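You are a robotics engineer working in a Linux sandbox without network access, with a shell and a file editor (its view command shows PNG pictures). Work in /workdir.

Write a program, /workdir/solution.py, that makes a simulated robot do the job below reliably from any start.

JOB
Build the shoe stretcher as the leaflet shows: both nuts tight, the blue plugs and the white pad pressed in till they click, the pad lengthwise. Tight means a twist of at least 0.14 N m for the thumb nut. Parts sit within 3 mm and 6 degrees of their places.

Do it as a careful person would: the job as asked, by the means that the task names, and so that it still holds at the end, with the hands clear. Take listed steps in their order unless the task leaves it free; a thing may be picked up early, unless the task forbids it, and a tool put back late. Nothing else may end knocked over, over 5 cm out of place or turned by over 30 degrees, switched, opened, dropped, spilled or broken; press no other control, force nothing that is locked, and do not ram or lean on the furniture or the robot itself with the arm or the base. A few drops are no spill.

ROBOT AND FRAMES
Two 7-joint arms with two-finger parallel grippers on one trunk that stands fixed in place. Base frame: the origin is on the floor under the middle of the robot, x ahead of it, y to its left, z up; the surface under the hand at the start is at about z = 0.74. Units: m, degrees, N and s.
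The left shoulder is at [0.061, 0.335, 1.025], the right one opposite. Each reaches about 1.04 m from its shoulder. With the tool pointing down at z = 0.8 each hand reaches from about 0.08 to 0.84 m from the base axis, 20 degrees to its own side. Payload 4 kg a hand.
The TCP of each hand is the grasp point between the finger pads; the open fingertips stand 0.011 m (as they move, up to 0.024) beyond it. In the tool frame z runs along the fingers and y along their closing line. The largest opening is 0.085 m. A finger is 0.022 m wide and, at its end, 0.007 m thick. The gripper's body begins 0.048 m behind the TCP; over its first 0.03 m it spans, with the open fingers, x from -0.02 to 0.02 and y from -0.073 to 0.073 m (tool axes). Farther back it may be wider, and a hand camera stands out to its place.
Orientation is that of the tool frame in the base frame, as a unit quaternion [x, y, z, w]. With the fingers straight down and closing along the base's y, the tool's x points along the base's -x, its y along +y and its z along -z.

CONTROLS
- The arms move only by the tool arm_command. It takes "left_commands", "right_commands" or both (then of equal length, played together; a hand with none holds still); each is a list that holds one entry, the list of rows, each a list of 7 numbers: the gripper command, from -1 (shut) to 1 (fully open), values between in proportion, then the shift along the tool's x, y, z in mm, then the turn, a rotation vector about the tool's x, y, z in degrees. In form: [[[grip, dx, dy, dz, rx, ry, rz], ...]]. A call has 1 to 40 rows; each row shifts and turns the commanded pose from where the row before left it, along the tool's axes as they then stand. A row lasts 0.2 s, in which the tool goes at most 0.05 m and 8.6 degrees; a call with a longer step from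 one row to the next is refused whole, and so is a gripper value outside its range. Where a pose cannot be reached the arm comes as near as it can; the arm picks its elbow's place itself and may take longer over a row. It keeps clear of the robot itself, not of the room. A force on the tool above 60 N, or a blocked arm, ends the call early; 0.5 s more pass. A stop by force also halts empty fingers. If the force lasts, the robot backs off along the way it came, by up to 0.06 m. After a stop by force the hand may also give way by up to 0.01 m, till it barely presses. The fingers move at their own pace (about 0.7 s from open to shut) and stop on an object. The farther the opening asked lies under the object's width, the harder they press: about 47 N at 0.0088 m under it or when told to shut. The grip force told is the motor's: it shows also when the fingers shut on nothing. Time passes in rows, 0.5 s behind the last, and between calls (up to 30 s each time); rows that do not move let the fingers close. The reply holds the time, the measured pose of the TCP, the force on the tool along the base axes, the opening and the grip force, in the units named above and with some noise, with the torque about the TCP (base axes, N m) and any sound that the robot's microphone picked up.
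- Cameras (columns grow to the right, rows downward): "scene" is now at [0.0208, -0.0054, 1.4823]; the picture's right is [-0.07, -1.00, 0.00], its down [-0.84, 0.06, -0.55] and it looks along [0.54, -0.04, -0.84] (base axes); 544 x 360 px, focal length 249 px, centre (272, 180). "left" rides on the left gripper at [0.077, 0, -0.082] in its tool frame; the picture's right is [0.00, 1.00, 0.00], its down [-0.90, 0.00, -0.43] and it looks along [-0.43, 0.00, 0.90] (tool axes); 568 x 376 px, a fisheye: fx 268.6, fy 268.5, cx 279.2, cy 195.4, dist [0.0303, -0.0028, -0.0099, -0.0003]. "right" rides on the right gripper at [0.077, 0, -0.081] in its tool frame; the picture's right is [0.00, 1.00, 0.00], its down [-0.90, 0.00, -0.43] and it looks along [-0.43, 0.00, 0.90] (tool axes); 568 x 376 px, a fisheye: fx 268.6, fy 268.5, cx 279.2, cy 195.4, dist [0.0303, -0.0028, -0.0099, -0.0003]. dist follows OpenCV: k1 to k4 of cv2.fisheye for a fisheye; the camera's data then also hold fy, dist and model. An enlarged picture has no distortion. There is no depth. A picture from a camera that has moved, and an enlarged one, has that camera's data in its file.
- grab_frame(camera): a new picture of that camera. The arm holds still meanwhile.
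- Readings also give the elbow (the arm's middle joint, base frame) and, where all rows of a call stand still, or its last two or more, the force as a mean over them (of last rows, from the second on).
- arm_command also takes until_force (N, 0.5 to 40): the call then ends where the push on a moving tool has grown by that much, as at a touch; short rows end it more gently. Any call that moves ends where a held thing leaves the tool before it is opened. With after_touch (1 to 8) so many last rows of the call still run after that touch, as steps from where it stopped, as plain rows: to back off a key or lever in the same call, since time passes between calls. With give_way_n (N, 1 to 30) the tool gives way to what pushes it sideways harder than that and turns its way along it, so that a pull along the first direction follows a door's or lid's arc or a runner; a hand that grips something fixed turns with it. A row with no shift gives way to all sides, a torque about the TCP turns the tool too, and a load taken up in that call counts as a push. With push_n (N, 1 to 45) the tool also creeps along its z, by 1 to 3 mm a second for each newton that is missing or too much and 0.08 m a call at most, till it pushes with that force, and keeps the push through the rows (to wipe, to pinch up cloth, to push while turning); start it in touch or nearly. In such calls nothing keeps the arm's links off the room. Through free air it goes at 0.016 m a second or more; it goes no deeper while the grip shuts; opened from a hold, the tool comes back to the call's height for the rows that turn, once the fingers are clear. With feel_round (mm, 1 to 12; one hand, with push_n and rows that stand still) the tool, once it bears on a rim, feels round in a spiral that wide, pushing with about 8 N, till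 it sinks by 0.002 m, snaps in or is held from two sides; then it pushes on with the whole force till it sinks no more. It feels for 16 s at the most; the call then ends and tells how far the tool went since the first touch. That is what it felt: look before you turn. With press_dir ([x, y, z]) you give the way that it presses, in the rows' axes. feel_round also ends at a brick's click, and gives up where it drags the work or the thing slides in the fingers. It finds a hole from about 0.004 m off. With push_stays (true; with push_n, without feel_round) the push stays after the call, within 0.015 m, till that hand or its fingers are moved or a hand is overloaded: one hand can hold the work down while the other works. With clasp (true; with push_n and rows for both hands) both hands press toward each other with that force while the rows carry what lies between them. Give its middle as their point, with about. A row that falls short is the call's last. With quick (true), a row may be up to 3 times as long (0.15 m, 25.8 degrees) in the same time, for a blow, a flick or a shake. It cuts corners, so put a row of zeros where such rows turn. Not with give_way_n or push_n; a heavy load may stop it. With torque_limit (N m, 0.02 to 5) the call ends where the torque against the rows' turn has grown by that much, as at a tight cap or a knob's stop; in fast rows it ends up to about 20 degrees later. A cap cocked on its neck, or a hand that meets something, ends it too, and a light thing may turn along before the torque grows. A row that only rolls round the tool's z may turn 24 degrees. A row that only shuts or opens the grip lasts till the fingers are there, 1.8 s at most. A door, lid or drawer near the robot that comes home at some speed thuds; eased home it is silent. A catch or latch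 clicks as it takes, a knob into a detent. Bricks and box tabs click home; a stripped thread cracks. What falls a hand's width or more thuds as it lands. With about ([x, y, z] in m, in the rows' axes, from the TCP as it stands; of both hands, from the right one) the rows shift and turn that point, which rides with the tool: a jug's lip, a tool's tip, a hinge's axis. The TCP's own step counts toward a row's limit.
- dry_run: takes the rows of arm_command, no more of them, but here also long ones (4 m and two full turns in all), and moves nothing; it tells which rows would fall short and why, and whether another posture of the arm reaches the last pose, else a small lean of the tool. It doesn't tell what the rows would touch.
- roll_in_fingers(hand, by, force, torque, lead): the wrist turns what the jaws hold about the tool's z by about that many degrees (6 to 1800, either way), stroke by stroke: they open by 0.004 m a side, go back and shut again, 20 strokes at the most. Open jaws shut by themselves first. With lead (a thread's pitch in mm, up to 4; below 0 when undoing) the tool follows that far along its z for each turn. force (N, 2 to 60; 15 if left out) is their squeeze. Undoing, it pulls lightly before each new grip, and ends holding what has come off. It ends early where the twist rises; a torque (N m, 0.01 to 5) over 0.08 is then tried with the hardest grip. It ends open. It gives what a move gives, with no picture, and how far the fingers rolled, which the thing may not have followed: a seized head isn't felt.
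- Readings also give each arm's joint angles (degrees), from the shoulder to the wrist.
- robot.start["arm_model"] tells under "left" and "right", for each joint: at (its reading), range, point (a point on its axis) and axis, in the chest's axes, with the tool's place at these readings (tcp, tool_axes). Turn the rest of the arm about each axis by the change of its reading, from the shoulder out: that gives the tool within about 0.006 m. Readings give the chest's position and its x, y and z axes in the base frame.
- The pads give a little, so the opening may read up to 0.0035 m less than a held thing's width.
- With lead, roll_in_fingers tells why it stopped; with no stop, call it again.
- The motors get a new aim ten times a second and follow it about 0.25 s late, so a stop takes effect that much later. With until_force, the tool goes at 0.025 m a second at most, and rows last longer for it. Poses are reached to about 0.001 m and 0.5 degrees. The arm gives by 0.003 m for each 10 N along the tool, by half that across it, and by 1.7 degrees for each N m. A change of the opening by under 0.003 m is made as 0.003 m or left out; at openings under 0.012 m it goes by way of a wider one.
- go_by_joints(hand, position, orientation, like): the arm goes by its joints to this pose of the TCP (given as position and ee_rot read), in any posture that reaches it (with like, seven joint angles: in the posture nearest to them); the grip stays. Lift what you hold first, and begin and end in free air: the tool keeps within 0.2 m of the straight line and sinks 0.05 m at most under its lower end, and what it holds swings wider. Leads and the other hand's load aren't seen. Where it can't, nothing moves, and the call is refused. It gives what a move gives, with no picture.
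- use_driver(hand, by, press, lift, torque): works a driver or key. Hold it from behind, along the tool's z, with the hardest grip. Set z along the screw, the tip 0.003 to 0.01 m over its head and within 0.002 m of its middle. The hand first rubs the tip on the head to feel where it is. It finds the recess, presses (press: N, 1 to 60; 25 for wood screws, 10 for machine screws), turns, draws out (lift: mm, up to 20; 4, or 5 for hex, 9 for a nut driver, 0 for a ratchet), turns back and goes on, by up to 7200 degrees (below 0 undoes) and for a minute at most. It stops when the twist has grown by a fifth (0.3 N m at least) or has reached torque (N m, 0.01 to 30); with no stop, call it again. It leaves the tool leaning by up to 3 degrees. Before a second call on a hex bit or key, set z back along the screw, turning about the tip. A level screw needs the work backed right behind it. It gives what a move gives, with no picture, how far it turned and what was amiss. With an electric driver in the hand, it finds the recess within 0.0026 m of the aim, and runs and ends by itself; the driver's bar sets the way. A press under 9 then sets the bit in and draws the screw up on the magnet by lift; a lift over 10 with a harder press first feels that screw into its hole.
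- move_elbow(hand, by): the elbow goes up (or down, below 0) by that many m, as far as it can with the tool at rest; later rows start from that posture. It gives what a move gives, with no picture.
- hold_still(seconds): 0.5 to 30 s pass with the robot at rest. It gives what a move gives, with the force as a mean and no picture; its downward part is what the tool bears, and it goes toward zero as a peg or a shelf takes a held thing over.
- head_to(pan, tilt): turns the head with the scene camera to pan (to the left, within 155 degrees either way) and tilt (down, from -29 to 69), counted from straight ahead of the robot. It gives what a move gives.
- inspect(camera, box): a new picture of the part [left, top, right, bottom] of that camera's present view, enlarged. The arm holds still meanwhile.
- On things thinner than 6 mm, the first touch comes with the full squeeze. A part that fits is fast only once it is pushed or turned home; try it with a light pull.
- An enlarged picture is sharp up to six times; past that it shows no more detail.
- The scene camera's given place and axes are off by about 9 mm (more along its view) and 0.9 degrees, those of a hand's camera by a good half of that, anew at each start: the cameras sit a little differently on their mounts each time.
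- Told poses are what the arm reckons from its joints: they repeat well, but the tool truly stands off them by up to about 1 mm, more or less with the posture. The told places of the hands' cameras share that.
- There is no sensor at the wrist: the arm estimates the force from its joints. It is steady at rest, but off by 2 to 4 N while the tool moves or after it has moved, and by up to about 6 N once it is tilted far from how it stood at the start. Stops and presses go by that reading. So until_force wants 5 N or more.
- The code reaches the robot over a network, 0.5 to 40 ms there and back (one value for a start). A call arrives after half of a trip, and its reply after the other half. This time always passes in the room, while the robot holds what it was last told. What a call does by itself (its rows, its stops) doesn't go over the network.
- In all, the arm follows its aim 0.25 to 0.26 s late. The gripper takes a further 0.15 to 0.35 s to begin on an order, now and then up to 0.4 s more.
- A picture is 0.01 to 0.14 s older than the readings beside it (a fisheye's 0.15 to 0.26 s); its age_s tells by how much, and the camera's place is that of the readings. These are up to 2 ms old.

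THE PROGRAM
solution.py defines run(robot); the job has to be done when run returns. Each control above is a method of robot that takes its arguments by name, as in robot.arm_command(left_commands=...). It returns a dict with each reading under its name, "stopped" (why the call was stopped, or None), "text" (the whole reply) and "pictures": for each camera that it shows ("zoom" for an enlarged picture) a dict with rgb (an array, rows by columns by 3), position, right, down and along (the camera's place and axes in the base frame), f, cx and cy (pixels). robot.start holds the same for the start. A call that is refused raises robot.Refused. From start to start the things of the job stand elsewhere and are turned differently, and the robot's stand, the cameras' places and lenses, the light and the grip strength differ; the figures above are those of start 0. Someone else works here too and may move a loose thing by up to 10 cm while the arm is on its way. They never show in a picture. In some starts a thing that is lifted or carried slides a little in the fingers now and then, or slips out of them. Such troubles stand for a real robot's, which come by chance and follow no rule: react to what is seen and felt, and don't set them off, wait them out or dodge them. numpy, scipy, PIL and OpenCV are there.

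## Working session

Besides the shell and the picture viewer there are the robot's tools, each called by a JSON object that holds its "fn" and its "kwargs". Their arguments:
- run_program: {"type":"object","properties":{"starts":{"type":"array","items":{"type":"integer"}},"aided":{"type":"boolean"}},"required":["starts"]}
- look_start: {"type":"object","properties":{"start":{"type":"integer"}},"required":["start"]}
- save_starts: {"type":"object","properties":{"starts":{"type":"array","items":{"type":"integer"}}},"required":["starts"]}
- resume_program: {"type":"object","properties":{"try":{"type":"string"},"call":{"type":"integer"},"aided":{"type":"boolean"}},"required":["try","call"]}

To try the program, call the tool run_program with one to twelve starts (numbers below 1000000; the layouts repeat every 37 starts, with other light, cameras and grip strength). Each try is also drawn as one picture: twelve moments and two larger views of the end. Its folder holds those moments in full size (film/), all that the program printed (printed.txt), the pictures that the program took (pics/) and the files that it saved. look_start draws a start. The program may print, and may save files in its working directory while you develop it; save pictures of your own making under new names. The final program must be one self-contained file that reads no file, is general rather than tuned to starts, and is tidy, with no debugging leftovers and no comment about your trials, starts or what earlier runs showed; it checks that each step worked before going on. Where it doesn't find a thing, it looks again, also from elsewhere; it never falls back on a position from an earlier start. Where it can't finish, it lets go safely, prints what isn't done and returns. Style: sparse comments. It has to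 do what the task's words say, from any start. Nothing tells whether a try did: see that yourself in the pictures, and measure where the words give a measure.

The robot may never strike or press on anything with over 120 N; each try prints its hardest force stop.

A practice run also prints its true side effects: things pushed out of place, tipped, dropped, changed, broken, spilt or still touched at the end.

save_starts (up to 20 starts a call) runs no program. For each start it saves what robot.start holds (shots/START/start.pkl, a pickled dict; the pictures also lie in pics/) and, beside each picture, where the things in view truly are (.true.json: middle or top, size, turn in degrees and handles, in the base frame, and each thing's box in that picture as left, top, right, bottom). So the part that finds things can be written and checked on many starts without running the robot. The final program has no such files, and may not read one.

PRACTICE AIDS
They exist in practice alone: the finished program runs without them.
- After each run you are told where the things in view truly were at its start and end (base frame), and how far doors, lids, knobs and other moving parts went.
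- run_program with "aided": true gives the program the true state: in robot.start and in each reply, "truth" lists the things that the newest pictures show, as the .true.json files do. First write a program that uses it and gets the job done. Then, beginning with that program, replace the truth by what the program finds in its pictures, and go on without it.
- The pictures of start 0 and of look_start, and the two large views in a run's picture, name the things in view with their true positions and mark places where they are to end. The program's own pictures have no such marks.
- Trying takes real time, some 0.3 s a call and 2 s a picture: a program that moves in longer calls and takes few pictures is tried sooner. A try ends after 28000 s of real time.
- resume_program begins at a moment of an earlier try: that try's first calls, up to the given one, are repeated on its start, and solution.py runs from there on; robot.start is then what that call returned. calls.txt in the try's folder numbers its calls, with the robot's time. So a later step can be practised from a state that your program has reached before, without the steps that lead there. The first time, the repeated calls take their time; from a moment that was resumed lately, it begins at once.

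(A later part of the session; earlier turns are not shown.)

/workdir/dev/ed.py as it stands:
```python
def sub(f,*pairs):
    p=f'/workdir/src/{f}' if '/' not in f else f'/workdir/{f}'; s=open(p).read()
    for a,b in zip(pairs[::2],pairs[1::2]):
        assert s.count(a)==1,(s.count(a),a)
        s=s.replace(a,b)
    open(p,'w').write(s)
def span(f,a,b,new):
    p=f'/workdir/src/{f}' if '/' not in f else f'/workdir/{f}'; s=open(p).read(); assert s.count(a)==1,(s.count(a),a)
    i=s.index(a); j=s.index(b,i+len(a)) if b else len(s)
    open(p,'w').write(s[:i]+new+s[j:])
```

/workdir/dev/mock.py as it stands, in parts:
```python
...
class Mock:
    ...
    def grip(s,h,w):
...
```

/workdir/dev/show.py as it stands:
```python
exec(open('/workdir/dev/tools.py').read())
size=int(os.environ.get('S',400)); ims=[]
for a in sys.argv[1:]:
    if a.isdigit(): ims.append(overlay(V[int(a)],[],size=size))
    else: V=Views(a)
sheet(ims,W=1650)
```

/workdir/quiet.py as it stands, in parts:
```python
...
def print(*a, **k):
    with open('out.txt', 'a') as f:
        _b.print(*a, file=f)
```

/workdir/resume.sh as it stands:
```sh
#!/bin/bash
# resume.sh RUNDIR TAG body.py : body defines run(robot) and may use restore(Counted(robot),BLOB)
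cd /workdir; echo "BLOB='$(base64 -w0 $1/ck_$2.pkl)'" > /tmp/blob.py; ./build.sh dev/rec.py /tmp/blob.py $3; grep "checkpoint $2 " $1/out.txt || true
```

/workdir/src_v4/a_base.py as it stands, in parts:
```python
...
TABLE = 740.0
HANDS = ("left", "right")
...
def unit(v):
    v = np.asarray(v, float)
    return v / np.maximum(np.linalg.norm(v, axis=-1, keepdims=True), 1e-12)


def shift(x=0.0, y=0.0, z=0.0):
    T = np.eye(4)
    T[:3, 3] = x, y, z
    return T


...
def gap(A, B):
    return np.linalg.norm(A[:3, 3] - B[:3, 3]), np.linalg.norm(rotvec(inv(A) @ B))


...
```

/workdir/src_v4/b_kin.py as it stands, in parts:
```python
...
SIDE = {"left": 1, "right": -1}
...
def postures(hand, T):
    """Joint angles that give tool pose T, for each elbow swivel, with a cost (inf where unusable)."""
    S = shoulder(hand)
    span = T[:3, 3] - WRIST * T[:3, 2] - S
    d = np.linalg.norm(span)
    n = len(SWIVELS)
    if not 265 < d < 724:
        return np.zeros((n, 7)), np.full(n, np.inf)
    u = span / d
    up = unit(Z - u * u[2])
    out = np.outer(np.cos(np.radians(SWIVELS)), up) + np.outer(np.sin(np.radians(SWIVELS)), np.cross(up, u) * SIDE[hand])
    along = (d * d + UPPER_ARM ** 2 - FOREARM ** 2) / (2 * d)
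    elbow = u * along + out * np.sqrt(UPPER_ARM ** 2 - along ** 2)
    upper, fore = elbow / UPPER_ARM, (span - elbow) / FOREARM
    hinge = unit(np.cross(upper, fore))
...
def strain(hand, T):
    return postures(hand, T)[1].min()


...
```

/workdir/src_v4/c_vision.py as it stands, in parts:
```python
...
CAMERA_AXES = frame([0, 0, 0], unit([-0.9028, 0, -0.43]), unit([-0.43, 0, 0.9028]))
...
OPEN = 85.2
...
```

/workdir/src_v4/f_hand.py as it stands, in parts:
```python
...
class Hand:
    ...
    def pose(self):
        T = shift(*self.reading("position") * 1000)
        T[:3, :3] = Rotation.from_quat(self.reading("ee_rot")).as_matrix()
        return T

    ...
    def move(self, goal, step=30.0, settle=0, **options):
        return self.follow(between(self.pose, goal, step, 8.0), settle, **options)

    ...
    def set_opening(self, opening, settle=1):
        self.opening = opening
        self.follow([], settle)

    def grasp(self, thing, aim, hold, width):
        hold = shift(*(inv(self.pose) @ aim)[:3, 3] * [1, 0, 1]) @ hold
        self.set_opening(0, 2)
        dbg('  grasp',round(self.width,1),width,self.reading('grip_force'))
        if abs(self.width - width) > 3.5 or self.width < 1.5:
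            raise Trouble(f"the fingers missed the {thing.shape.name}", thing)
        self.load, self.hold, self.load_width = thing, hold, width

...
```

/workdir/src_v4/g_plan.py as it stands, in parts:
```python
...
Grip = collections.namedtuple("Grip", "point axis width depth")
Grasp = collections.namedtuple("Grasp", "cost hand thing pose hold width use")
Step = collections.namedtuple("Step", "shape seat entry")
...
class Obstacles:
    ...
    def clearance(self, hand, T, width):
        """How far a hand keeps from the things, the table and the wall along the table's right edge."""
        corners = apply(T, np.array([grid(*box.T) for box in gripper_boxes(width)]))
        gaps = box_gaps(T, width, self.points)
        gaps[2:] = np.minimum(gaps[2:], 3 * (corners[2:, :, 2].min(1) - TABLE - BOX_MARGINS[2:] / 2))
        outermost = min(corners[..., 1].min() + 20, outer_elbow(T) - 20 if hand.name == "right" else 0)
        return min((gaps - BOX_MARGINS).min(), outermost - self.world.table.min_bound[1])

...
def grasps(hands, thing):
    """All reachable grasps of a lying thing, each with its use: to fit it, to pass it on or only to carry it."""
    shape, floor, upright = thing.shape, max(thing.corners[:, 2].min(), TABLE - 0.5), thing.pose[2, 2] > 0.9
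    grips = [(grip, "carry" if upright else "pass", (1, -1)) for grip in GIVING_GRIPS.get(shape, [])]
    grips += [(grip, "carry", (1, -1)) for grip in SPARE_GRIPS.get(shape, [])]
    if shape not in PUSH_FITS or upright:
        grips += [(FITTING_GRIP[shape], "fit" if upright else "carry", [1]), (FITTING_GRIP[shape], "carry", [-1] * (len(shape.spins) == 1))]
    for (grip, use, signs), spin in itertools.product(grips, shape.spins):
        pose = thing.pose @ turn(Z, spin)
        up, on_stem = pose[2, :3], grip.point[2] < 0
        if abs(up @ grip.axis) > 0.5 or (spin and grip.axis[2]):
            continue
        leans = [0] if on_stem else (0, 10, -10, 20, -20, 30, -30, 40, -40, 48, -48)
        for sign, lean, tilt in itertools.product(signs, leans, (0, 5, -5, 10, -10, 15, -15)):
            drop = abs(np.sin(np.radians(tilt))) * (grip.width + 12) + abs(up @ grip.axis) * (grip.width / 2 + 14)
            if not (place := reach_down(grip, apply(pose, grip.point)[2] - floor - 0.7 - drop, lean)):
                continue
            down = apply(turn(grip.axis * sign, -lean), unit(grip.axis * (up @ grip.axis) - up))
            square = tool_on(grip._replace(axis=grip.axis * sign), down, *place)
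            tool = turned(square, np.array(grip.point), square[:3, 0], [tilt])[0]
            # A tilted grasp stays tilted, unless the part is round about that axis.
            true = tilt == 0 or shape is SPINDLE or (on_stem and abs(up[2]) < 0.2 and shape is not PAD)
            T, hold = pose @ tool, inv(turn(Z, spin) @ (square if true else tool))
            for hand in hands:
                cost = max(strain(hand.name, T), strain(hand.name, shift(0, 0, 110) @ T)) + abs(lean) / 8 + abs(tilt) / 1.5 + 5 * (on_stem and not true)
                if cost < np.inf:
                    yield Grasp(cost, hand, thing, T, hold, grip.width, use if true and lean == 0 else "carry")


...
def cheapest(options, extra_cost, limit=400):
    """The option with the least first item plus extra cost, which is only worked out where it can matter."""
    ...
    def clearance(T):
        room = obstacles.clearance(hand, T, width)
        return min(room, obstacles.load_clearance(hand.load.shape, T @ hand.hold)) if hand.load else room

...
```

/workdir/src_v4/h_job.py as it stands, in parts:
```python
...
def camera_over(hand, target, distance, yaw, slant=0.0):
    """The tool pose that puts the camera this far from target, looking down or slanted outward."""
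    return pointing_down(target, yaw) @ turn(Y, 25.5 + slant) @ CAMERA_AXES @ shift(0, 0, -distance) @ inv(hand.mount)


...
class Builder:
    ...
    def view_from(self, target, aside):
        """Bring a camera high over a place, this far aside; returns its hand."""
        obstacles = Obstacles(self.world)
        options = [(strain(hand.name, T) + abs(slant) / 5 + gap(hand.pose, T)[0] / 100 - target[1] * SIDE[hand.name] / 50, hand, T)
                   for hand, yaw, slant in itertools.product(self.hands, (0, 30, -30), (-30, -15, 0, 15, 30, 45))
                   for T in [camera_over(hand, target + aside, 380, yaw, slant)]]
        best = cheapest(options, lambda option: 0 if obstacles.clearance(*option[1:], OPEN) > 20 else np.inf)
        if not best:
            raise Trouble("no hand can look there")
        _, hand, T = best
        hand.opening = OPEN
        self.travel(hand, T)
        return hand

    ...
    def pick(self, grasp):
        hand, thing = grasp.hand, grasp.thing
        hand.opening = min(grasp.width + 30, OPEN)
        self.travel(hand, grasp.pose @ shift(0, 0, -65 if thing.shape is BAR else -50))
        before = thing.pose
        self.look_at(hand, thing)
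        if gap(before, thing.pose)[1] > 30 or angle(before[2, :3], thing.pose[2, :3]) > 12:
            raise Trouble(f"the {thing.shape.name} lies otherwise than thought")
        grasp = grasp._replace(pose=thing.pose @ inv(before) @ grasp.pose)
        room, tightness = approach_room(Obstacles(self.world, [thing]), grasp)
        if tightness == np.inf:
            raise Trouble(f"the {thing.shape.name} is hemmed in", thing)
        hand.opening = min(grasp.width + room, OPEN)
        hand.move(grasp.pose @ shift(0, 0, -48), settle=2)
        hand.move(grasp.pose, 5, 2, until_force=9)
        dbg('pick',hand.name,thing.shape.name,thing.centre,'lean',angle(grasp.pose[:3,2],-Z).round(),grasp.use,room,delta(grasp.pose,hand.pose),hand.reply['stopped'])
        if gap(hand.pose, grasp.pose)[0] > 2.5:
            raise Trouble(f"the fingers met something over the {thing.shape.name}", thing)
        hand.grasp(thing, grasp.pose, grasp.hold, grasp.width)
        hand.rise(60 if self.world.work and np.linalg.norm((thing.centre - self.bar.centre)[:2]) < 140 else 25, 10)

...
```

```bash
cd /workdir && sed -n '/TROUBLE 1 the spacer/,/^pick/p' runs/048_start17/out.txt | cut -c1-220; sed -n 173,186p runs/048_start17/calls.txt | tr '\n' ';'; echo; echo ---- 53; grep -v travel runs/048_start53/out.txt | sed -n '/checkpoint 11 /,/checkpoint 12 /p' | cut -c1-170; echo ---- 38;  grep -v travel runs/048_start38/out.txt | sed -n '/checkpoint 9 /,/^pass/p' | cut -c1-170; grep -h "^roll" runs/04[68]_start*/out.txt | sed -E 's/^roll [-0-9.]+ //; s/\[.*//' | sort | uniq -c
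```

```text
!! TROUBLE 1 the spacer ring slipped out of the fingers 173
   travel left [-0.3, -0.4, -0.2, 0.1, 0.1, 0.1] [-16.  27.  -3.  89.   2.  64.  12.] [-26.  28. -19.  89.  10.  64.   5.]
   >> STOP right 177 stopped in row 18 (right hand): the arm was blocked (arm near the robot's body); the commanded pose is now the measured one
!! TROUBLE 2 the right arm was stopped on its way 177
   travel right [-0.0, 0.2, -0.6, -0.0, 0.1, -0.1] [  8.  25. -12.  90.   6.  66.  -1.] [  2.  25. -21.  90.  10.  66.  -5.]
   >> untwist right True
   travel right [189.0, 105.8, 13.4, 0.1, 32.7, 0.5] [-14. -31.  -1. 145.  -8.  44.  17.] [155.  39. -71. 135.  -6.  68. 129.]
   travel right [0.6, 0.1, -0.2, -0.1, 0.0, 0.0] [ -1.  27. -27.  89.  13.  67. -28.] [  2.  25. -21.  90.  10.  66. -25.]
   >> untwist right True
   travel right [189.2, 105.9, 13.4, -0.0, 32.8, 0.4] [-14. -30.  -2. 145.  -8.  44.  17.] [155.  39. -71. 135.  -6.  68. 129.]
!! TROUBLE 3 the right arm fell short 183
   travel right [0.2, -0.1, 0.1, -0.1, 0.1, -0.1] [ -2.  27. -27.  89.  13.  67. -28.] [  2.  25. -21.  90.  10.  66. -25.]
   >> untwist right True
   travel right [0.5, -0.1, -1.5, 0.2, -0.1, 0.4] [-35.  18.  -4.  97.   2.  70.   1.] [-52.  19. -27.  97.   9.  71.  -8.]
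   travel right [0.4, -0.4, 0.2, 0.1, -0.1, -0.1] [-22.   8.  -9. 110.   0.  67. -18.] [-54.  11. -47. 110.   7.  68. -26.]
  as thought 1.0
confirm pressure plug [49] [0.1, 0.6, 0.0, -0.0, 0.0, 3.4] 1.0
   travel right [0.2, 0.2, -0.3, -0.2, 0.0, 0.0] [-23.  28. -14.  89.   8.  64.   7.] [-26.  28. -19.  89.  10.  64.   5.]
   travel left [-0.1, 0.1, -0.3, -0.2, -0.0, 0.2] [-21.  28. -18.  86.  -9.  48.  41.] [-22.  27. -20.  86.  -8.  48.  40.]
   travel left [0.6, -0.6, 1.0, 0.1, 0.1, -0.5] [  1.  23.  11.  92.   6.  42. -25.] [-22.  24. -22.  92.  27.  46. -43.]
  as thought 0.93
confirm link plate [51, 52] [1.0, 0.7, -0.0, -0.0, 0.0, 0.1] 0.93
  as thought 0.92
confirm thumb nut [51, 52] [0.5, 0.4, 0.0, 0.0, -0.0, -0.0] 0.92
   travel left [-0.2, -0.2, -0.3, 0.0, -0.1, 0.1] [-14.  27.  -0.  90.   0.  63.  13.] [-26.  28. -19.  89.  10.  64.   5.]
find_work 55 [2.2, -3.8, 0.1, -0.0, 0.0, 0.1] 0.64
  as thought 0.76
confirm link plate [53, 54] [-1.2, -0.7, -0.0, 0.0, 0.0, 0.0] 0.76
  as thought 0.97
confirm thumb nut [53, 55, 56] [-0.6, -0.5, -0.1, -0.0, 0.0, -0.0] 0.97
  as thought 0.82
confirm thumb nut [55, 56] [-0.4, 0.5, 0.1, -0.0, -0.0, 0.0] 0.82
  as thought 1.0
confirm spacer ring [56] [0.4, 0.3, 0.1, 0.0, -0.0, -0.0] 1.0
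  as thought 0.99
confirm pressure plug [57, 59, 60] [-0.2, 0.3, 0.1, -0.0, 0.0, -1.1] 0.99
  as thought 0.92
confirm pressure plug [54, 55, 58, 59] [-0.1, -0.9, -0.0, 0.0, 0.0, 3.0] 0.92
  as thought 0.98
confirm pressure plug [59] [0.2, -0.6, -0.0, -0.0, 0.0, -2.7] 0.98
  as thought 1.0
confirm spacer ring [53, 56] [0.7, -0.3, 0.2, 0.0, 0.0, -0.0] 1.0
   travel right [0.2, 0.7, 0.2, 0.1, -0.2, -0.1] [-17.  27.  -5.  90.   2.  63.  11.] [-26.  28. -19.  89.  10.  64.   5.]
   travel left [0.2, -0.7, -0.3, -0.2, -0.1, 0.1] [ 2. 28.  6. 83. -7. 44.  7.] [-14.  29. -19.  83.  12.  45.  -8.]
   travel left [0.7, 0.6, 0.8, 0.1, 0.2, -0.3] [  4.  29.  20.  83.  -3.  46. -16.] [-20.  29. -18.  83.  25.  49. -37.]
  as thought 0.74
confirm spacer ring [61, 62] [0.9, 0.6, -0.1, -0.0, -0.0, -0.0] 0.74
   travel left [0.0, -0.6, -0.4, 0.0, -0.3, -0.1] [-8. 27.  9. 90. -4. 63. 18.] [-26.  28. -19.  89.  10.  64.   5.]
   travel right [0.4, -0.1, -0.2, 0.2, -0.3, 0.2] [  4.  19.   1.  90.   6.  63. -36.] [-14.  20. -25.  90.  16.  65. -45.]
   travel right [0.5, 0.5, -0.2, -0.3, 0.2, -0.3] [ 36.  12.  -5. 104.  29.  60. -86.] [ 12.  14. -36. 104.  37.  64. -93.]
  as thought 0.81
confirm instep pad [63, 64] [-0.2, -0.4, -0.1, 0.0, 0.0, -2.1] 0.85
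searched; missing []
   travel right [0.8, -0.2, 0.0, 0.1, -0.1, 0.0] [-15.  27.  -2.  89.   1.  64.  13.] [-26.  28. -19.  89.  10.  64.   5.]
   travel left [-0.5, 0.8, -1.1, 0.0, -0.0, 0.0] [-5. 58.  8. 55. -7. 67. 12.] [-12.  58. -12.  55.  11.  68.   2.]
  as thought 1.0
confirm spacer ring [65] [-1.3, 0.7, 0.0, 0.0, 0.0, -0.0] 1.0
pick left spacer ring [699.1  418.88 744.02] lean 0.0 fit 14 [-0.6, 0.5, -0.4, 0.0, 0.1, 0.0] None
173 379.5 s arm_command;174 380.8 s arm_command;175 382.7 s arm_command;176 386.8 s arm_command;177 392.5 s arm_command;178 398.2 s arm_command;179 400.1 s go_by_joints;180 403.6 s arm_command;181 407.8 s arm_command;182 408.9 s go_by_joints;183 412.4 s arm_command;184 416.6 s arm_command;185 417.7 s go_by_joints;186 421.4 s arm_command;
---- 53
== checkpoint 11 call 494 1999s
  as thought 1.0
confirm pressure plug [104] [-0.3, 0.5, -0.0, -0.0, 0.0, -2.6] 1.0
pick right pressure plug [ 847.81 -376.69  748.  ] lean 20.0 carry 14 [-0.4, 0.9, -0.0, 0.3, -0.1, -0.1] None
  grasp 15.6 16 51.6
hold pressure plug 105 kept [-1.8, -0.1, -0.7, 0.0, 0.0, -0.0] 1.0 slid [-3.1, -0.0, 1.1, 0.0, 3.5, 0.0] 0.86
  as thought 1.0
confirm pressure plug [106] [2.1, 1.0, -0.0, 0.3, 0.0, 0.1] 1.0
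pick right pressure plug [ 661.85 -328.56  748.  ] lean 0.0 pass 14 [0.3, -0.1, -0.4, -0.1, -0.2, -0.2] None
  grasp 15.6 5 52.0
!! TROUBLE 1 the fingers missed the pressure plug 511
  as thought 1.0
confirm instep pad [107] [-0.7, -1.0, -0.3, -0.0, -0.0, -0.4] 1.0
  as thought 0.7
confirm pressure plug [109, 110] [0.4, -0.6, 0.2, 0.0, 0.0, -0.6] 0.7
searched; missing []
  as thought 1.0
confirm pressure plug [111] [-0.1, 0.3, 0.0, -0.0, -0.0, 0.1] 1.0
pick right pressure plug [ 661.92 -328.92  748.  ] lean 0.0 pass 14 [0.2, -0.3, -0.0, -0.2, -0.0, -0.0] None
  grasp 15.6 5 51.5
!! TROUBLE 2 the fingers missed the pressure plug 526
  as thought 1.0
confirm pressure plug [114, 115] [0.3, 0.1, 0.0, 0.0, 0.0, -1.0] 1.0
searched; missing []
  as thought 1.0
confirm pressure plug [116] [0.0, -0.8, -0.0, -0.0, 0.0, 0.9] 1.0
pick right pressure plug [ 662.19 -329.28  748.  ] lean 0.0 pass 14 [-0.7, -1.3, 0.2, 0.0, -0.2, 0.0] None
  grasp 0.0 5 41.7
!! TROUBLE 3 the fingers missed the pressure plug 541
  as thought 1.0
confirm instep pad [118] [0.2, 1.3, 0.0, 0.0, 0.0, 1.1] 1.0
find_work 121 [4.2, 3.3, -0.0, -0.0, -0.0, -1.4] 0.71
  as thought 1.0
confirm instep pad [123, 126] [0.5, -0.4, 0.2, 0.0, 0.0, 0.2] 1.0
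  as thought 0.82
confirm pressure plug [127, 128] [-1.2, -1.2, -0.1, 0.0, -0.0, 5.5] 0.86
searched; missing []
  as thought 1.0
confirm pressure plug [129] [-0.8, 0.6, 0.0, 0.0, -0.0, -3.7] 1.0
pick right pressure plug [ 947.12 -143.58  748.01] lean 48.0 carry 14 [0.2, 1.0, 0.7, -0.2, -0.0, -0.0] None
  grasp 15.9 16 51.6
   >> STOP right 578 stopped in row 14 (right hand): the held thing left the tool; the commanded pose is now the measured one
!! TROUBLE 4 the pressure plug slipped out of the fingers 578
  as thought 1.0
confirm pressure plug [132, 133] [0.1, -0.2, 0.0, -0.0, 0.0, -0.1] 1.0
searched; missing []
  as thought 1.0
confirm pressure plug [134] [-2.3, -1.0, -0.0, 0.0, -0.0, 0.1] 1.0
pick right pressure plug [ 662.34 -210.05  748.01] lean 0.0 pass 14 [0.2, 0.2, 0.2, 0.1, -0.1, 0.3] None
  grasp 4.8 5 48.4
hold pressure plug 135 kept [-0.4, -0.0, 0.0, 0.0, -0.0, 0.1] 1.0 slid [2.6, -0.1, 8.8, -0.0, 29.4, 0.2] 0.94
pass 136 [0.7, -0.4, 0.0, 0.0, 0.0, 0.0] 1.0 [ 0. -0. -1.] [-0. -1.  0.]
  grasp 15.6 16 51.6
both 15.6 4.8 [2.7 1.3 0. ] [-0.2, 0.1, -0.2, 0.1, -0.1, 0.1]
hold pressure plug 137 kept [-0.6, 0.1, 0.4, -0.0, -0.0, 0.3] 1.0 slid [-2.5, -0.2, 3.2, 0.0, 3.6, -0.0] 1.0
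work 138 [-1.4, -1.8, 0.0, -0.0, 0.0, 0.4] 0.91
aimed (0, 0) [1.3 0.6]
  press 16 809.6 [-2.2  4.4 16.6] []
  press 25 807.2 [-2.4  3.5 22.5] []
   >> left arm_command heard: snap [448. -62. 802.] 1616.7
  press 32 801.6 [-5.4  2.9 33.2] ['heard: snap']
work 139 [-0.1, -0.3, -0.0, -0.0, 0.0, 0.5] 0.92
height 139 [-0.0, -0.0, -0.2, 0.0, -0.0, -0.2] 1.0 1.9 1.0
== checkpoint 12 call 620 2270s
---- 38
== checkpoint 9 call 313 1536s
  as thought 1.0
confirm pressure plug [67] [1.9, -1.5, 0.2, -0.0, -0.0, -9.5] 1.0
pick left pressure plug [568.64 -24.38 748.01] lean 0.0 pass 14 [0.7, 0.7, 0.2, 0.3, 0.0, 0.1] None
  grasp 4.8 5 47.2
pass 69 [-1.3, -0.2, -1.1, 0.0, 0.0, 0.0] 1.0 [-0.3 -0.6 -0.7] [-0.4  0.8 -0.5]
     67 None 
     32 the twist at the wrist rose to the torque asked for 
```

```bash
cd /workdir; grep -v travel runs/048_start38/out.txt | sed -n '/^pass 69/,/checkpoint 10/p' | cut -c1-170 | head -30; echo --- 53; grep -v travel runs/048_start53/out.txt | sed -n '/checkpoint 2 /,/checkpoint 3 /p' | cut -c1-150 | head -50; S=330 python3 dev/show.py runs/048_start38 67 68 69 70 71
```

```text
pass 69 [-1.3, -0.2, -1.1, 0.0, 0.0, 0.0] 1.0 [-0.3 -0.6 -0.7] [-0.4  0.8 -0.5]
  grasp 16.0 16 51.5
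both 16.0 4.8 [-2.  -0.2 -1.8] [0.1, 0.3, 0.4, -0.0, -0.0, -0.2]
hold pressure plug 70 kept [-0.4, -0.1, -0.2, 0.0, 0.0, 0.5] 1.0 slid [-1.4, -0.1, 1.0, -0.0, 4.4, -0.1] 1.0
work 71 [2.2, 1.7, -0.0, -0.0, -0.0, -0.3] 0.89
aimed (0, 0) [0. 0.]
   >> right arm_command heard: snap [408.  54. 804.] 1112.5
  press 16 803.7 [-0.8 -2.3 16.2] ['heard: snap']
work 72 [-0.0, -0.1, -0.0, -0.0, -0.0, 0.1] 0.92
height 72 [-0.1, 0.4, 0.2, -0.0, -0.0, -0.1] 1.0 2.5 1.0
== checkpoint 10 call 344 1626s
--- 53
== checkpoint 2 call 82 201s
  as thought 1.0
confirm left toe half [26] [-2.7, 1.3, 0.0, 0.0, -0.0, -0.1] 1.0
pick right left toe half [ 781.92 -278.6   757.17] lean 5.0 carry 14 [-0.4, -0.2, -0.8, 0.0, -0.2, -0.2] None
  grasp 34.4 34.3 51.4
hold left toe half 27 kept [-1.0, 0.9, 0.0, 0.0, -0.0, -1.1] 0.99 slid [-1.1, 0.8, 0.2, 0.0, -0.0, -1.1] 0.99
  as thought 1.0
confirm left toe half [28] [1.2, 0.9, -0.6, 0.2, -0.2, -0.1] 1.0
pick right left toe half [ 511.12 -419.03  757.11] lean 0.0 fit 14 [0.0, -0.0, -0.2, -0.1, 0.2, 0.3] None
  grasp 38.8 39 51.5
hold left toe half 29 kept [-1.2, 0.0, 0.0, -0.0, 0.0, 0.2] 1.0 slid [-1.2, 0.1, 0.0, -0.0, 0.1, 0.2] 1.0
work 30 [2.5, 1.1, -0.0, 0.0, -0.0, 0.0] 0.99
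aimed (0, 0) [0. 0.]
  sinks -0.8 [ 1.2 -3.4  4.5]
hold left toe half 31 kept [-1.0, 0.4, -0.0, 0.0, -0.0, 1.3] 0.38 slid [-0.5, 0.3, -0.4, 0.1, 8.3, 0.3] 0.99
hold left toe half 32 kept [-0.0, -0.0, -0.0, 0.0, 0.0, 0.0] 0.98 slid [0.2, -0.0, -0.3, 0.1, 0.2, 0.0] 0.99
work 33 [0.6, 1.0, -0.0, 0.0, -0.0, 0.3] 0.99
aimed (1.3, 0) [0. 0.]
  sinks 0.4 [ 0.6 -1.2  4.5]
hold left toe half 34 kept [-0.7, 0.1, 0.0, 0.0, 0.0, 0.1] 0.33 slid [-0.7, 0.2, -0.3, 0.1, 7.5, 0.0] 0.92
hold left toe half 35 kept [-0.0, 0.0, -0.0, 0.0, 0.0, 0.0] 0.93 slid [0.3, -0.0, -0.3, 0.1, 0.2, -0.0] 0.96
work 36 [-0.1, 0.0, -0.0, 0.0, -0.0, 0.0] 0.94
aimed (-1.3, 0) [0. 0.]
  sinks -0.0 [ 1.5 -3.6  4.4]
hold left toe half 37 kept [-1.3, 0.3, -0.0, 0.0, 0.0, 0.1] 0.32 slid [-0.5, -0.0, -0.2, 0.0, 6.3, 0.0] 0.91
!! TROUBLE 1 the left toe half has tilted in the fingers 133
hold left toe half 38 kept [-0.0, 0.0, -0.0, 0.0, 0.0, 0.0] 0.9 slid [0.3, -0.0, -0.3, 0.1, 0.2, -0.0] 0.91
searched; missing []
  as thought 1.0
confirm left toe half [39] [0.2, 2.3, 0.2, 0.1, -0.2, 0.3] 1.0
pick right left toe half [ 450.41 -267.43  757.11] lean 0.0 fit 14 [-0.6, 0.2, -0.7, -0.2, 0.1, -0.0] None
  grasp 38.8 39 51.0
hold left toe half 40 kept [-1.0, 0.1, 0.0, 0.0, 0.1, 0.0] 1.0 slid [-0.9, 0.1, 0.1, 0.0, 0.3, 0.0] 1.0
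work 41 [0.2, 0.6, -0.0, 0.0, -0.0, -0.0] 0.99
aimed (0.7, 1.2) [0. 0.]
  sinks 0.6 [-1.5 -1.8  4.2]
hold left toe half 42 kept [-0.2, 0.0, -0.0, 0.0, -0.0, 1.6] 0.36 slid [-0.3, 0.3, -0.4, 0.2, 7.7, 0.3] 0.98
hold left toe half 43 kept [-0.1, 0.0, 0.0, 0.0, 0.1, -0.0] 0.99 slid [0.2, -0.0, -0.2, 0.2, 0.4, -0.1] 0.99
work 44 [0.3, 0.0, -0.0, 0.0, -0.0, 0.1] 0.99
aimed (-0.7, -1.2) [0. 0.]
  sinks -0.1 [ 0.   0.4 -0.6]
hold left toe half 45 kept [-0.0, 0.0, 0.0, 0.0, 0.1, 0.0] 0.99 slid [0.3, -0.0, -0.2, 0.1, 0.4, -0.0] 0.99
  sinks -0.6 [ 1.7 -0.6  0.1]
hold left toe half 46 kept [0.0, -0.0, 0.0, 0.0, 0.0, 0.0] 0.99 slid [0.3, -0.0, -0.2, 0.2, 0.3, -0.0] 0.99
  lowered -0.3 [ 0.4 -0.5  1.3] []
seated [-0.2  0.4  7.7] [-0.   0.  -0.3] [0.5 0.4 1.3] 
work 47 [-0.4, 1.4, -0.0, 0.0, -0.0, -0.1] 0.99
height 47 [-0.2, -0.0, 0.6, -0.1, -0.3, 0.4] 0.87 5.6 0.74
  press 12 801.3 [-4.2 -1.3 12.2] []
  press 16 801.5 [-5.2 -2.1 15.6] []
```

View /workdir/v/a.png

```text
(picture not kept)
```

```bash
cd /workdir; grep -v travel runs/048_start38/out.txt | sed -n '/checkpoint 10/,/^pass/p' | cut -c1-150 | head -30
cat > /tmp/e.py <<'E'
exec(open('/workdir/dev/ed.py').read())
sub('b_kin.py','if not 265 < d < 724:','if not 265 < d < 724 or span[0] < 100:')
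sub('g_plan.py','"cost hand thing pose hold width use"','"cost hand thing pose hold width on_stem use"','hold, grip.width, use if true','hold, grip.width, on_stem, use if true')
sub('h_job.py','''        hand.move(grasp.pose @ shift(0, 0, -48), settle=2)
        hand.move(grasp.pose, 5, 2, until_force=9)
''','''        # Fingers that shut on the rim of a head would shoot the part away, so they slide up to it along the stem.
        first = shift(*thing.pose[:2, 2] * -3.5 * grasp.on_stem) @ grasp.pose
        hand.move(first @ shift(0, 0, -48), settle=2)
        if not hand.move(first, 5, 2, until_force=9) and grasp.on_stem:
            hand.set_opening(grasp.width + 5, 2)
            hand.move(grasp.pose, 2, 2, until_force=9)
''')
span('h_job.py','        options = [(strain(hand.name, T) + abs(slant) / 5','        best = cheapest(options, lambda option: 0 if obstacles.clearance(*option[1:], OPEN)',
'''        options = [(strain(hand.name, T) + abs(slant) / 5 + gap(hand.pose, T)[0] / 100 - target[1] * SIDE[hand.name] / 50 - far / 10, hand, T)
                   for hand, far, yaw, slant in itertools.product(self.hands, (380, 320), (0, 30, -30), (-30, -15, 0, 15, 30, 45))
                   for T in [camera_over(hand, target + aside, far, yaw, slant)]]
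''')
E
python3 /tmp/e.py; ./build.sh dev/rec.py
cat > /tmp/q.py <<'E'
exec(open('/workdir/dev/tools.py').read())
import types
H=[types.SimpleNamespace(name=n,mount=shift(77,0,-82)@CAMERA_AXES) for n in HANDS]
for x in range(1130,120,-90):
    row=[]
    for y in range(0,-801,-100):
        o=min((strain(h.name,camera_over(h,np.array([x,y,TABLE]),far,yaw,s))+abs(s)/5+(380-far)/10,far,s) for h in H for far in (380,320) for yaw in (0,30,-30) for s in (-30,-15,0,15,30,45))
        row.append(f'{o[0]:4.0f}/{o[1]}/{o[2]:3d}')
    print(x,*row)
E
python3 /tmp/q.py; grep -h "^pick.* pass " runs/04[268]_start*/out.txt | grep -vc "None$"
```

```text
== checkpoint 10 call 344 1626s
  as thought 1.0
confirm pressure plug [73] [1.6, -0.6, 0.1, 0.0, 0.0, 0.2] 1.0
pick right pressure plug [ 816.47 -310.19  747.98] lean 15.0 pass 14 [-0.5, 1.0, -0.3, -0.1, -0.0, -0.1] None
   >> STOP right 349 stopped in row 2 (right hand): the held thing left the tool; the commanded pose is now the measured one
  grasp 0.0 5 38.0
!! TROUBLE 1 the fingers missed the pressure plug 349
  as thought 1.0
confirm instep pad [74] [0.3, -0.3, -0.1, 0.0, -0.0, 1.3] 1.0
  as thought 1.0
confirm pressure plug [74, 75] [0.5, -0.6, 0.1, 0.0, -0.0, 2.4] 1.0
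  as thought 1.0
confirm pressure plug [76, 77] [0.7, -0.2, 0.0, -0.0, -0.0, -0.7] 1.0
searched; missing []
  as thought 0.0
confirm pressure plug [78] [10.6, -10.6, 0.0, -0.0, 0.0, 17.6] 0.0
!! TROUBLE 2 the pressure plug is not where it was 361
  as thought 0.97
confirm instep pad [80] [0.3, -1.0, 0.0, -0.0, -0.0, -2.0] 0.97
  as thought 0.99
confirm pressure plug [79, 80] [-0.1, -0.4, 0.0, 0.0, -0.0, -2.4] 0.99
  as thought 1.0
confirm pressure plug [81, 82] [0.4, 0.1, 0.1, -0.0, 0.0, -1.3] 1.0
searched; missing []
  as thought 1.0
confirm pressure plug [83] [0.1, 0.2, 0.0, 0.0, 0.0, 2.2] 1.0
pick right pressure plug [ 887.72 -306.57  747.99] lean 40.0 carry 14 [0.5, 0.9, 0.4, -0.2, -0.1, -0.1] None
  grasp 15.7 16 51.0
hold pressure plug 84 kept [1.1, -0.1, 0.8, 0.0, 0.0, 0.1] 1.0 slid [0.9, -0.1, 1.1, 0.0, 0.7, 0.0] 1.0
  as thought 1.0
2058 solution.py
1130    8/380/ 30    6/380/ 30    6/380/ 30    6/380/ 30    6/380/ 30    6/380/ 30    7/380/ 30    9/380/ 45   18/320/ 45
1040    6/380/ 30    6/380/ 30    4/380/ 15    4/380/ 15    4/380/ 15    6/380/ 30    6/380/ 30    6/380/ 30    6/380/ 30
950    3/380/ 15    3/380/ 15    3/380/ 15    3/380/ 15    3/380/ 15    3/380/ 15    3/380/ 15    3/380/ 15    6/380/ 30
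860    3/380/ 15    1/380/  0    0/380/  0    0/380/  0    0/380/  0    1/380/  0    3/380/ 15    3/380/ 15    3/380/ 15
770    0/380/  0    0/380/  0    0/380/  0    0/380/  0    0/380/  0    0/380/  0    0/380/  0    0/380/  0    3/380/ 15
680    0/380/  0    0/380/  0    0/380/  0    0/380/  0    0/380/  0    0/380/  0    0/380/  0    0/380/  0    0/380/  0
590    0/380/  0    0/380/  0    0/380/  0    1/380/  0    1/380/  0    0/380/  0    0/380/  0    0/380/  0    0/380/  0
500    0/380/  0    0/380/  0    0/380/  0    0/380/  0    3/380/ 15    1/380/  0    0/380/  0    0/380/  0    0/380/  0
410    0/380/  0    0/380/  0    0/380/  0    0/380/  0    6/380/-30    4/380/  0    1/380/  0    0/380/  0    0/380/  0
320    0/380/  0    1/380/  0    0/380/  0    0/380/  0    4/380/  0    6/380/-30    2/380/  0    0/380/  0    0/380/  0
230    5/380/-15    3/380/-15    3/380/-15    4/380/-15   11/380/-30    8/380/-30    6/380/-30    4/380/-15    3/380/-15
140    6/380/-30    6/380/-30    6/380/-30    6/380/-30  inf/320/-30   18/320/-30    8/380/-30    6/380/-30    6/380/-30
0
```

```bash
cd /workdir && cat > /tmp/e.py <<'E'
exec(open('/workdir/dev/ed.py').read())
span('h_job.py','''        obstacles = Obstacles(self.world)
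        options = [(strain(hand.name, T) + abs(slant) / 5''','        best = cheapest(options, lambda option: 0 if obstacles.clearance(*option[1:], OPEN)',
'''        obstacles, inward = Obstacles(self.world), unit(([600, 0, 0] - target) * [1, 1, 0])
        options = [(strain(hand.name, T) + abs(slant) / 5 + gap(hand.pose, T)[0] / 100 - target[1] * SIDE[hand.name] / 50 + off / 10, hand, T)
                   for hand, off, yaw, slant in itertools.product(self.hands, (0, 90, 180), (0, 30, -30), (-30, -15, 0, 15, 30))
                   for T in [camera_over(hand, target + aside + inward * off, 380, yaw, slant)]]
''')
sub('h_job.py','this far aside; returns its hand.','this far aside if it can get there; returns its hand.')
E
python3 /tmp/e.py; echo "UPTO=12" > /tmp/up.py; cat /tmp/up.py dev/from.py > /tmp/from12.py; ./resume.sh runs/048_start53 11 /tmp/from12.py
```

```text
2066 solution.py
== checkpoint 11 call 494 1999s
```

{"fn": "resume_program", "kwargs": {"try": "048_start53", "call": 494}}

```text
start 53: the program ran to its end; ended at 1555 s after 91 calls; force stops 0; side effects: none; picture: runs/049_start53/film.png
truly, at the start (base frame, m): stretcher bar middle [0.585, 0.02, 0.771], turned -120.0 degrees; stretcher spindle middle [0.716, 0.05, 0.76], turned -90.0 degrees; left toe half middle [0.781, -0.28, 0.757], turned -90.0 degrees; right toe half middle [0.701, -0.245, 0.757], turned -90.0 degrees; heel block middle [0.63, 0.422, 0.763], turned 124.0 degrees; link plate middle [0.852, 0.261, 0.742], turned -29.0 degrees; spacer ring middle [0.742, 0.422, 0.744], turned 162.0 degrees; spacer ring middle [0.829, 0.146, 0.744], turned -126.0 degrees; thumb nut middle [0.774, 0.47, 0.746], turned -85.0 degrees; thumb nut middle [0.634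, 0.308, 0.746], turned -42.0 degrees; pressure plug middle [0.545, -0.273, 0.748], turned 90.0 degrees; pressure plug middle [0.846, -0.378, 0.748], turned -73.0 degrees; pressure plug middle [0.552, -0.233, 0.748], turned 87.0 degrees; instep pad middle [0.6, -0.501, 0.752], turned 173.0 degrees
truly, at the end (base frame, m): stretcher bar middle [0.494, 0.107, 0.771], turned -99.0 degrees; stretcher spindle middle [0.496, 0.123, 0.755], turned -99.0 degrees; left toe half middle [0.502, -0.027, 0.761], turned -97.0 degrees; right toe half middle [0.446, -0.017, 0.761], turned -98.0 degrees; heel block middle [0.507, 0.185, 0.767], turned -99.0 degrees; link plate middle [0.483, 0.044, 0.788], turned 81.0 degrees; spacer ring middle [0.507, 0.04, 0.782], turned -76.0 degrees; spacer ring middle [0.459, 0.047, 0.782], turned 104.0 degrees; thumb nut middle [0.459, 0.047, 0.797], turned 72.0 degrees; thumb nut middle [0.507, 0.039, 0.797], turned 163.0 degrees; pressure plug middle [0.491, -0.064, 0.78], turned 164.0 degrees; pressure plug middle [0.447, -0.06, 0.781], turned -70.0 degrees; pressure plug middle [0.504, -0.027, 0.78], turned 94.0 degrees; instep pad middle [0.6, -0.501, 0.752], turned 173.0 degrees
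```

```bash
cd /workdir; grep -v travel runs/049_start53/out.txt | cut -c1-150 | head -50
```

```text
== checkpoint 11 call 494 2156s
  as thought 1.0
confirm pressure plug [1] [-0.4, 0.2, -0.0, -0.0, 0.0, -2.6] 1.0
pick right pressure plug [ 847.69 -377.01  748.  ] lean 20.0 carry 14 [-0.4, -0.2, 0.1, 0.1, -0.2, -0.1] None
  grasp 15.9 16 51.4
hold pressure plug 2 kept [-1.2, -0.0, -0.7, 0.0, 0.0, -0.1] 1.0 slid [-1.6, -0.0, -0.2, 0.0, 1.8, -0.2] 1.0
  as thought 1.0
confirm pressure plug [3] [2.6, -7.2, 0.1, -0.1, 0.2, 0.1] 1.0
pick right pressure plug [ 662.54 -336.61  747.99] lean 0.0 pass 14 [-0.1, -0.4, 0.6, 0.3, -0.3, 0.0] None
  grasp 4.8 5 48.6
   >> STOP right 515 stopped in row 12 (right hand): the held thing left the tool; the commanded pose is now the measured one
!! TROUBLE 1 the pressure plug slipped out of the fingers 515
find_work 4 [6.6, 1.9, -0.0, 0.0, -0.0, -2.1] 0.83
  as thought 0.75
confirm pressure plug [6, 7] [-0.5, -2.8, -3.0, 73.2, 83.0, -103.8] 0.83
searched; missing []
  as thought 0.73
confirm pressure plug [8, 9] [-0.9, 2.1, -0.3, -18.4, -51.9, -168.1] 0.99
!! TROUBLE 2 the pressure plug lies otherwise than thought 529
searched; missing []
  as thought 1.0
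confirm pressure plug [10] [0.1, 0.0, -0.0, 0.0, 0.0, -1.3] 1.0
pick right pressure plug [620.77 -56.89 747.64] lean 0.0 carry 14 [0.3, 1.0, -0.3, 0.4, 0.3, -0.3] None
  grasp 15.6 16 52.2
hold pressure plug 11 kept [-0.2, -0.1, -0.1, 0.0, -0.0, 1.2] 0.89 slid [-4.8, 0.0, 4.8, -0.0, -21.1, -0.2] 0.69
  as thought 0.43
confirm pressure plug [12, 13] [3.4, 3.8, -1.2, 26.0, -57.2, -154.2] 0.8
!! TROUBLE 3 the pressure plug lies otherwise than thought 546
searched; missing []
  as thought 1.0
confirm pressure plug [14] [-0.0, -0.0, 0.0, -0.0, 0.0, -0.5] 1.0
pick right pressure plug [603.98 -56.53 749.74] lean 21.0 pass 14 [-0.3, -0.8, 0.0, 0.2, -0.1, 0.0] None
  grasp 4.8 5 48.1
hold pressure plug 15 kept [2.7, -0.0, -0.0, 0.0, 0.0, -0.6] 1.0 slid [2.4, -0.0, 0.7, 0.0, 0.9, -0.5] 1.0
pass 16 [-0.1, -0.3, 0.2, -0.0, 0.0, -0.0] 1.0 [-0.3  0.6 -0.7] [-0.2 -1.  -0.1]
  grasp 15.9 16 51.6
both 15.9 4.8 [2.1 1.5 1. ] [0.2, -0.3, -0.3, 0.3, -0.3, -0.6]
hold pressure plug 17 kept [0.1, 0.1, 0.1, 0.0, 0.0, -0.5] 1.0 slid [-1.9, -0.1, 3.0, 0.0, 5.0, -0.1] 0.97
work 18 [-1.8, -0.9, 0.0, -0.0, 0.0, 1.0] 0.91
aimed (0, 0) [0. 0.]
  press 16 808.4 [-1.4  2.1 15.3] []
   >> left arm_command heard: snap [447. -62. 803.] 1541.7
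  press 25 803.1 [-4.   2.3 20.2] ['heard: snap']
work 19 [-1.7, 0.4, 0.0, -0.0, 0.0, -0.1] 0.81
height 19 [0.0, -0.5, 0.9, 0.1, -0.0, -0.2] 1.0 2.9 1.0
```

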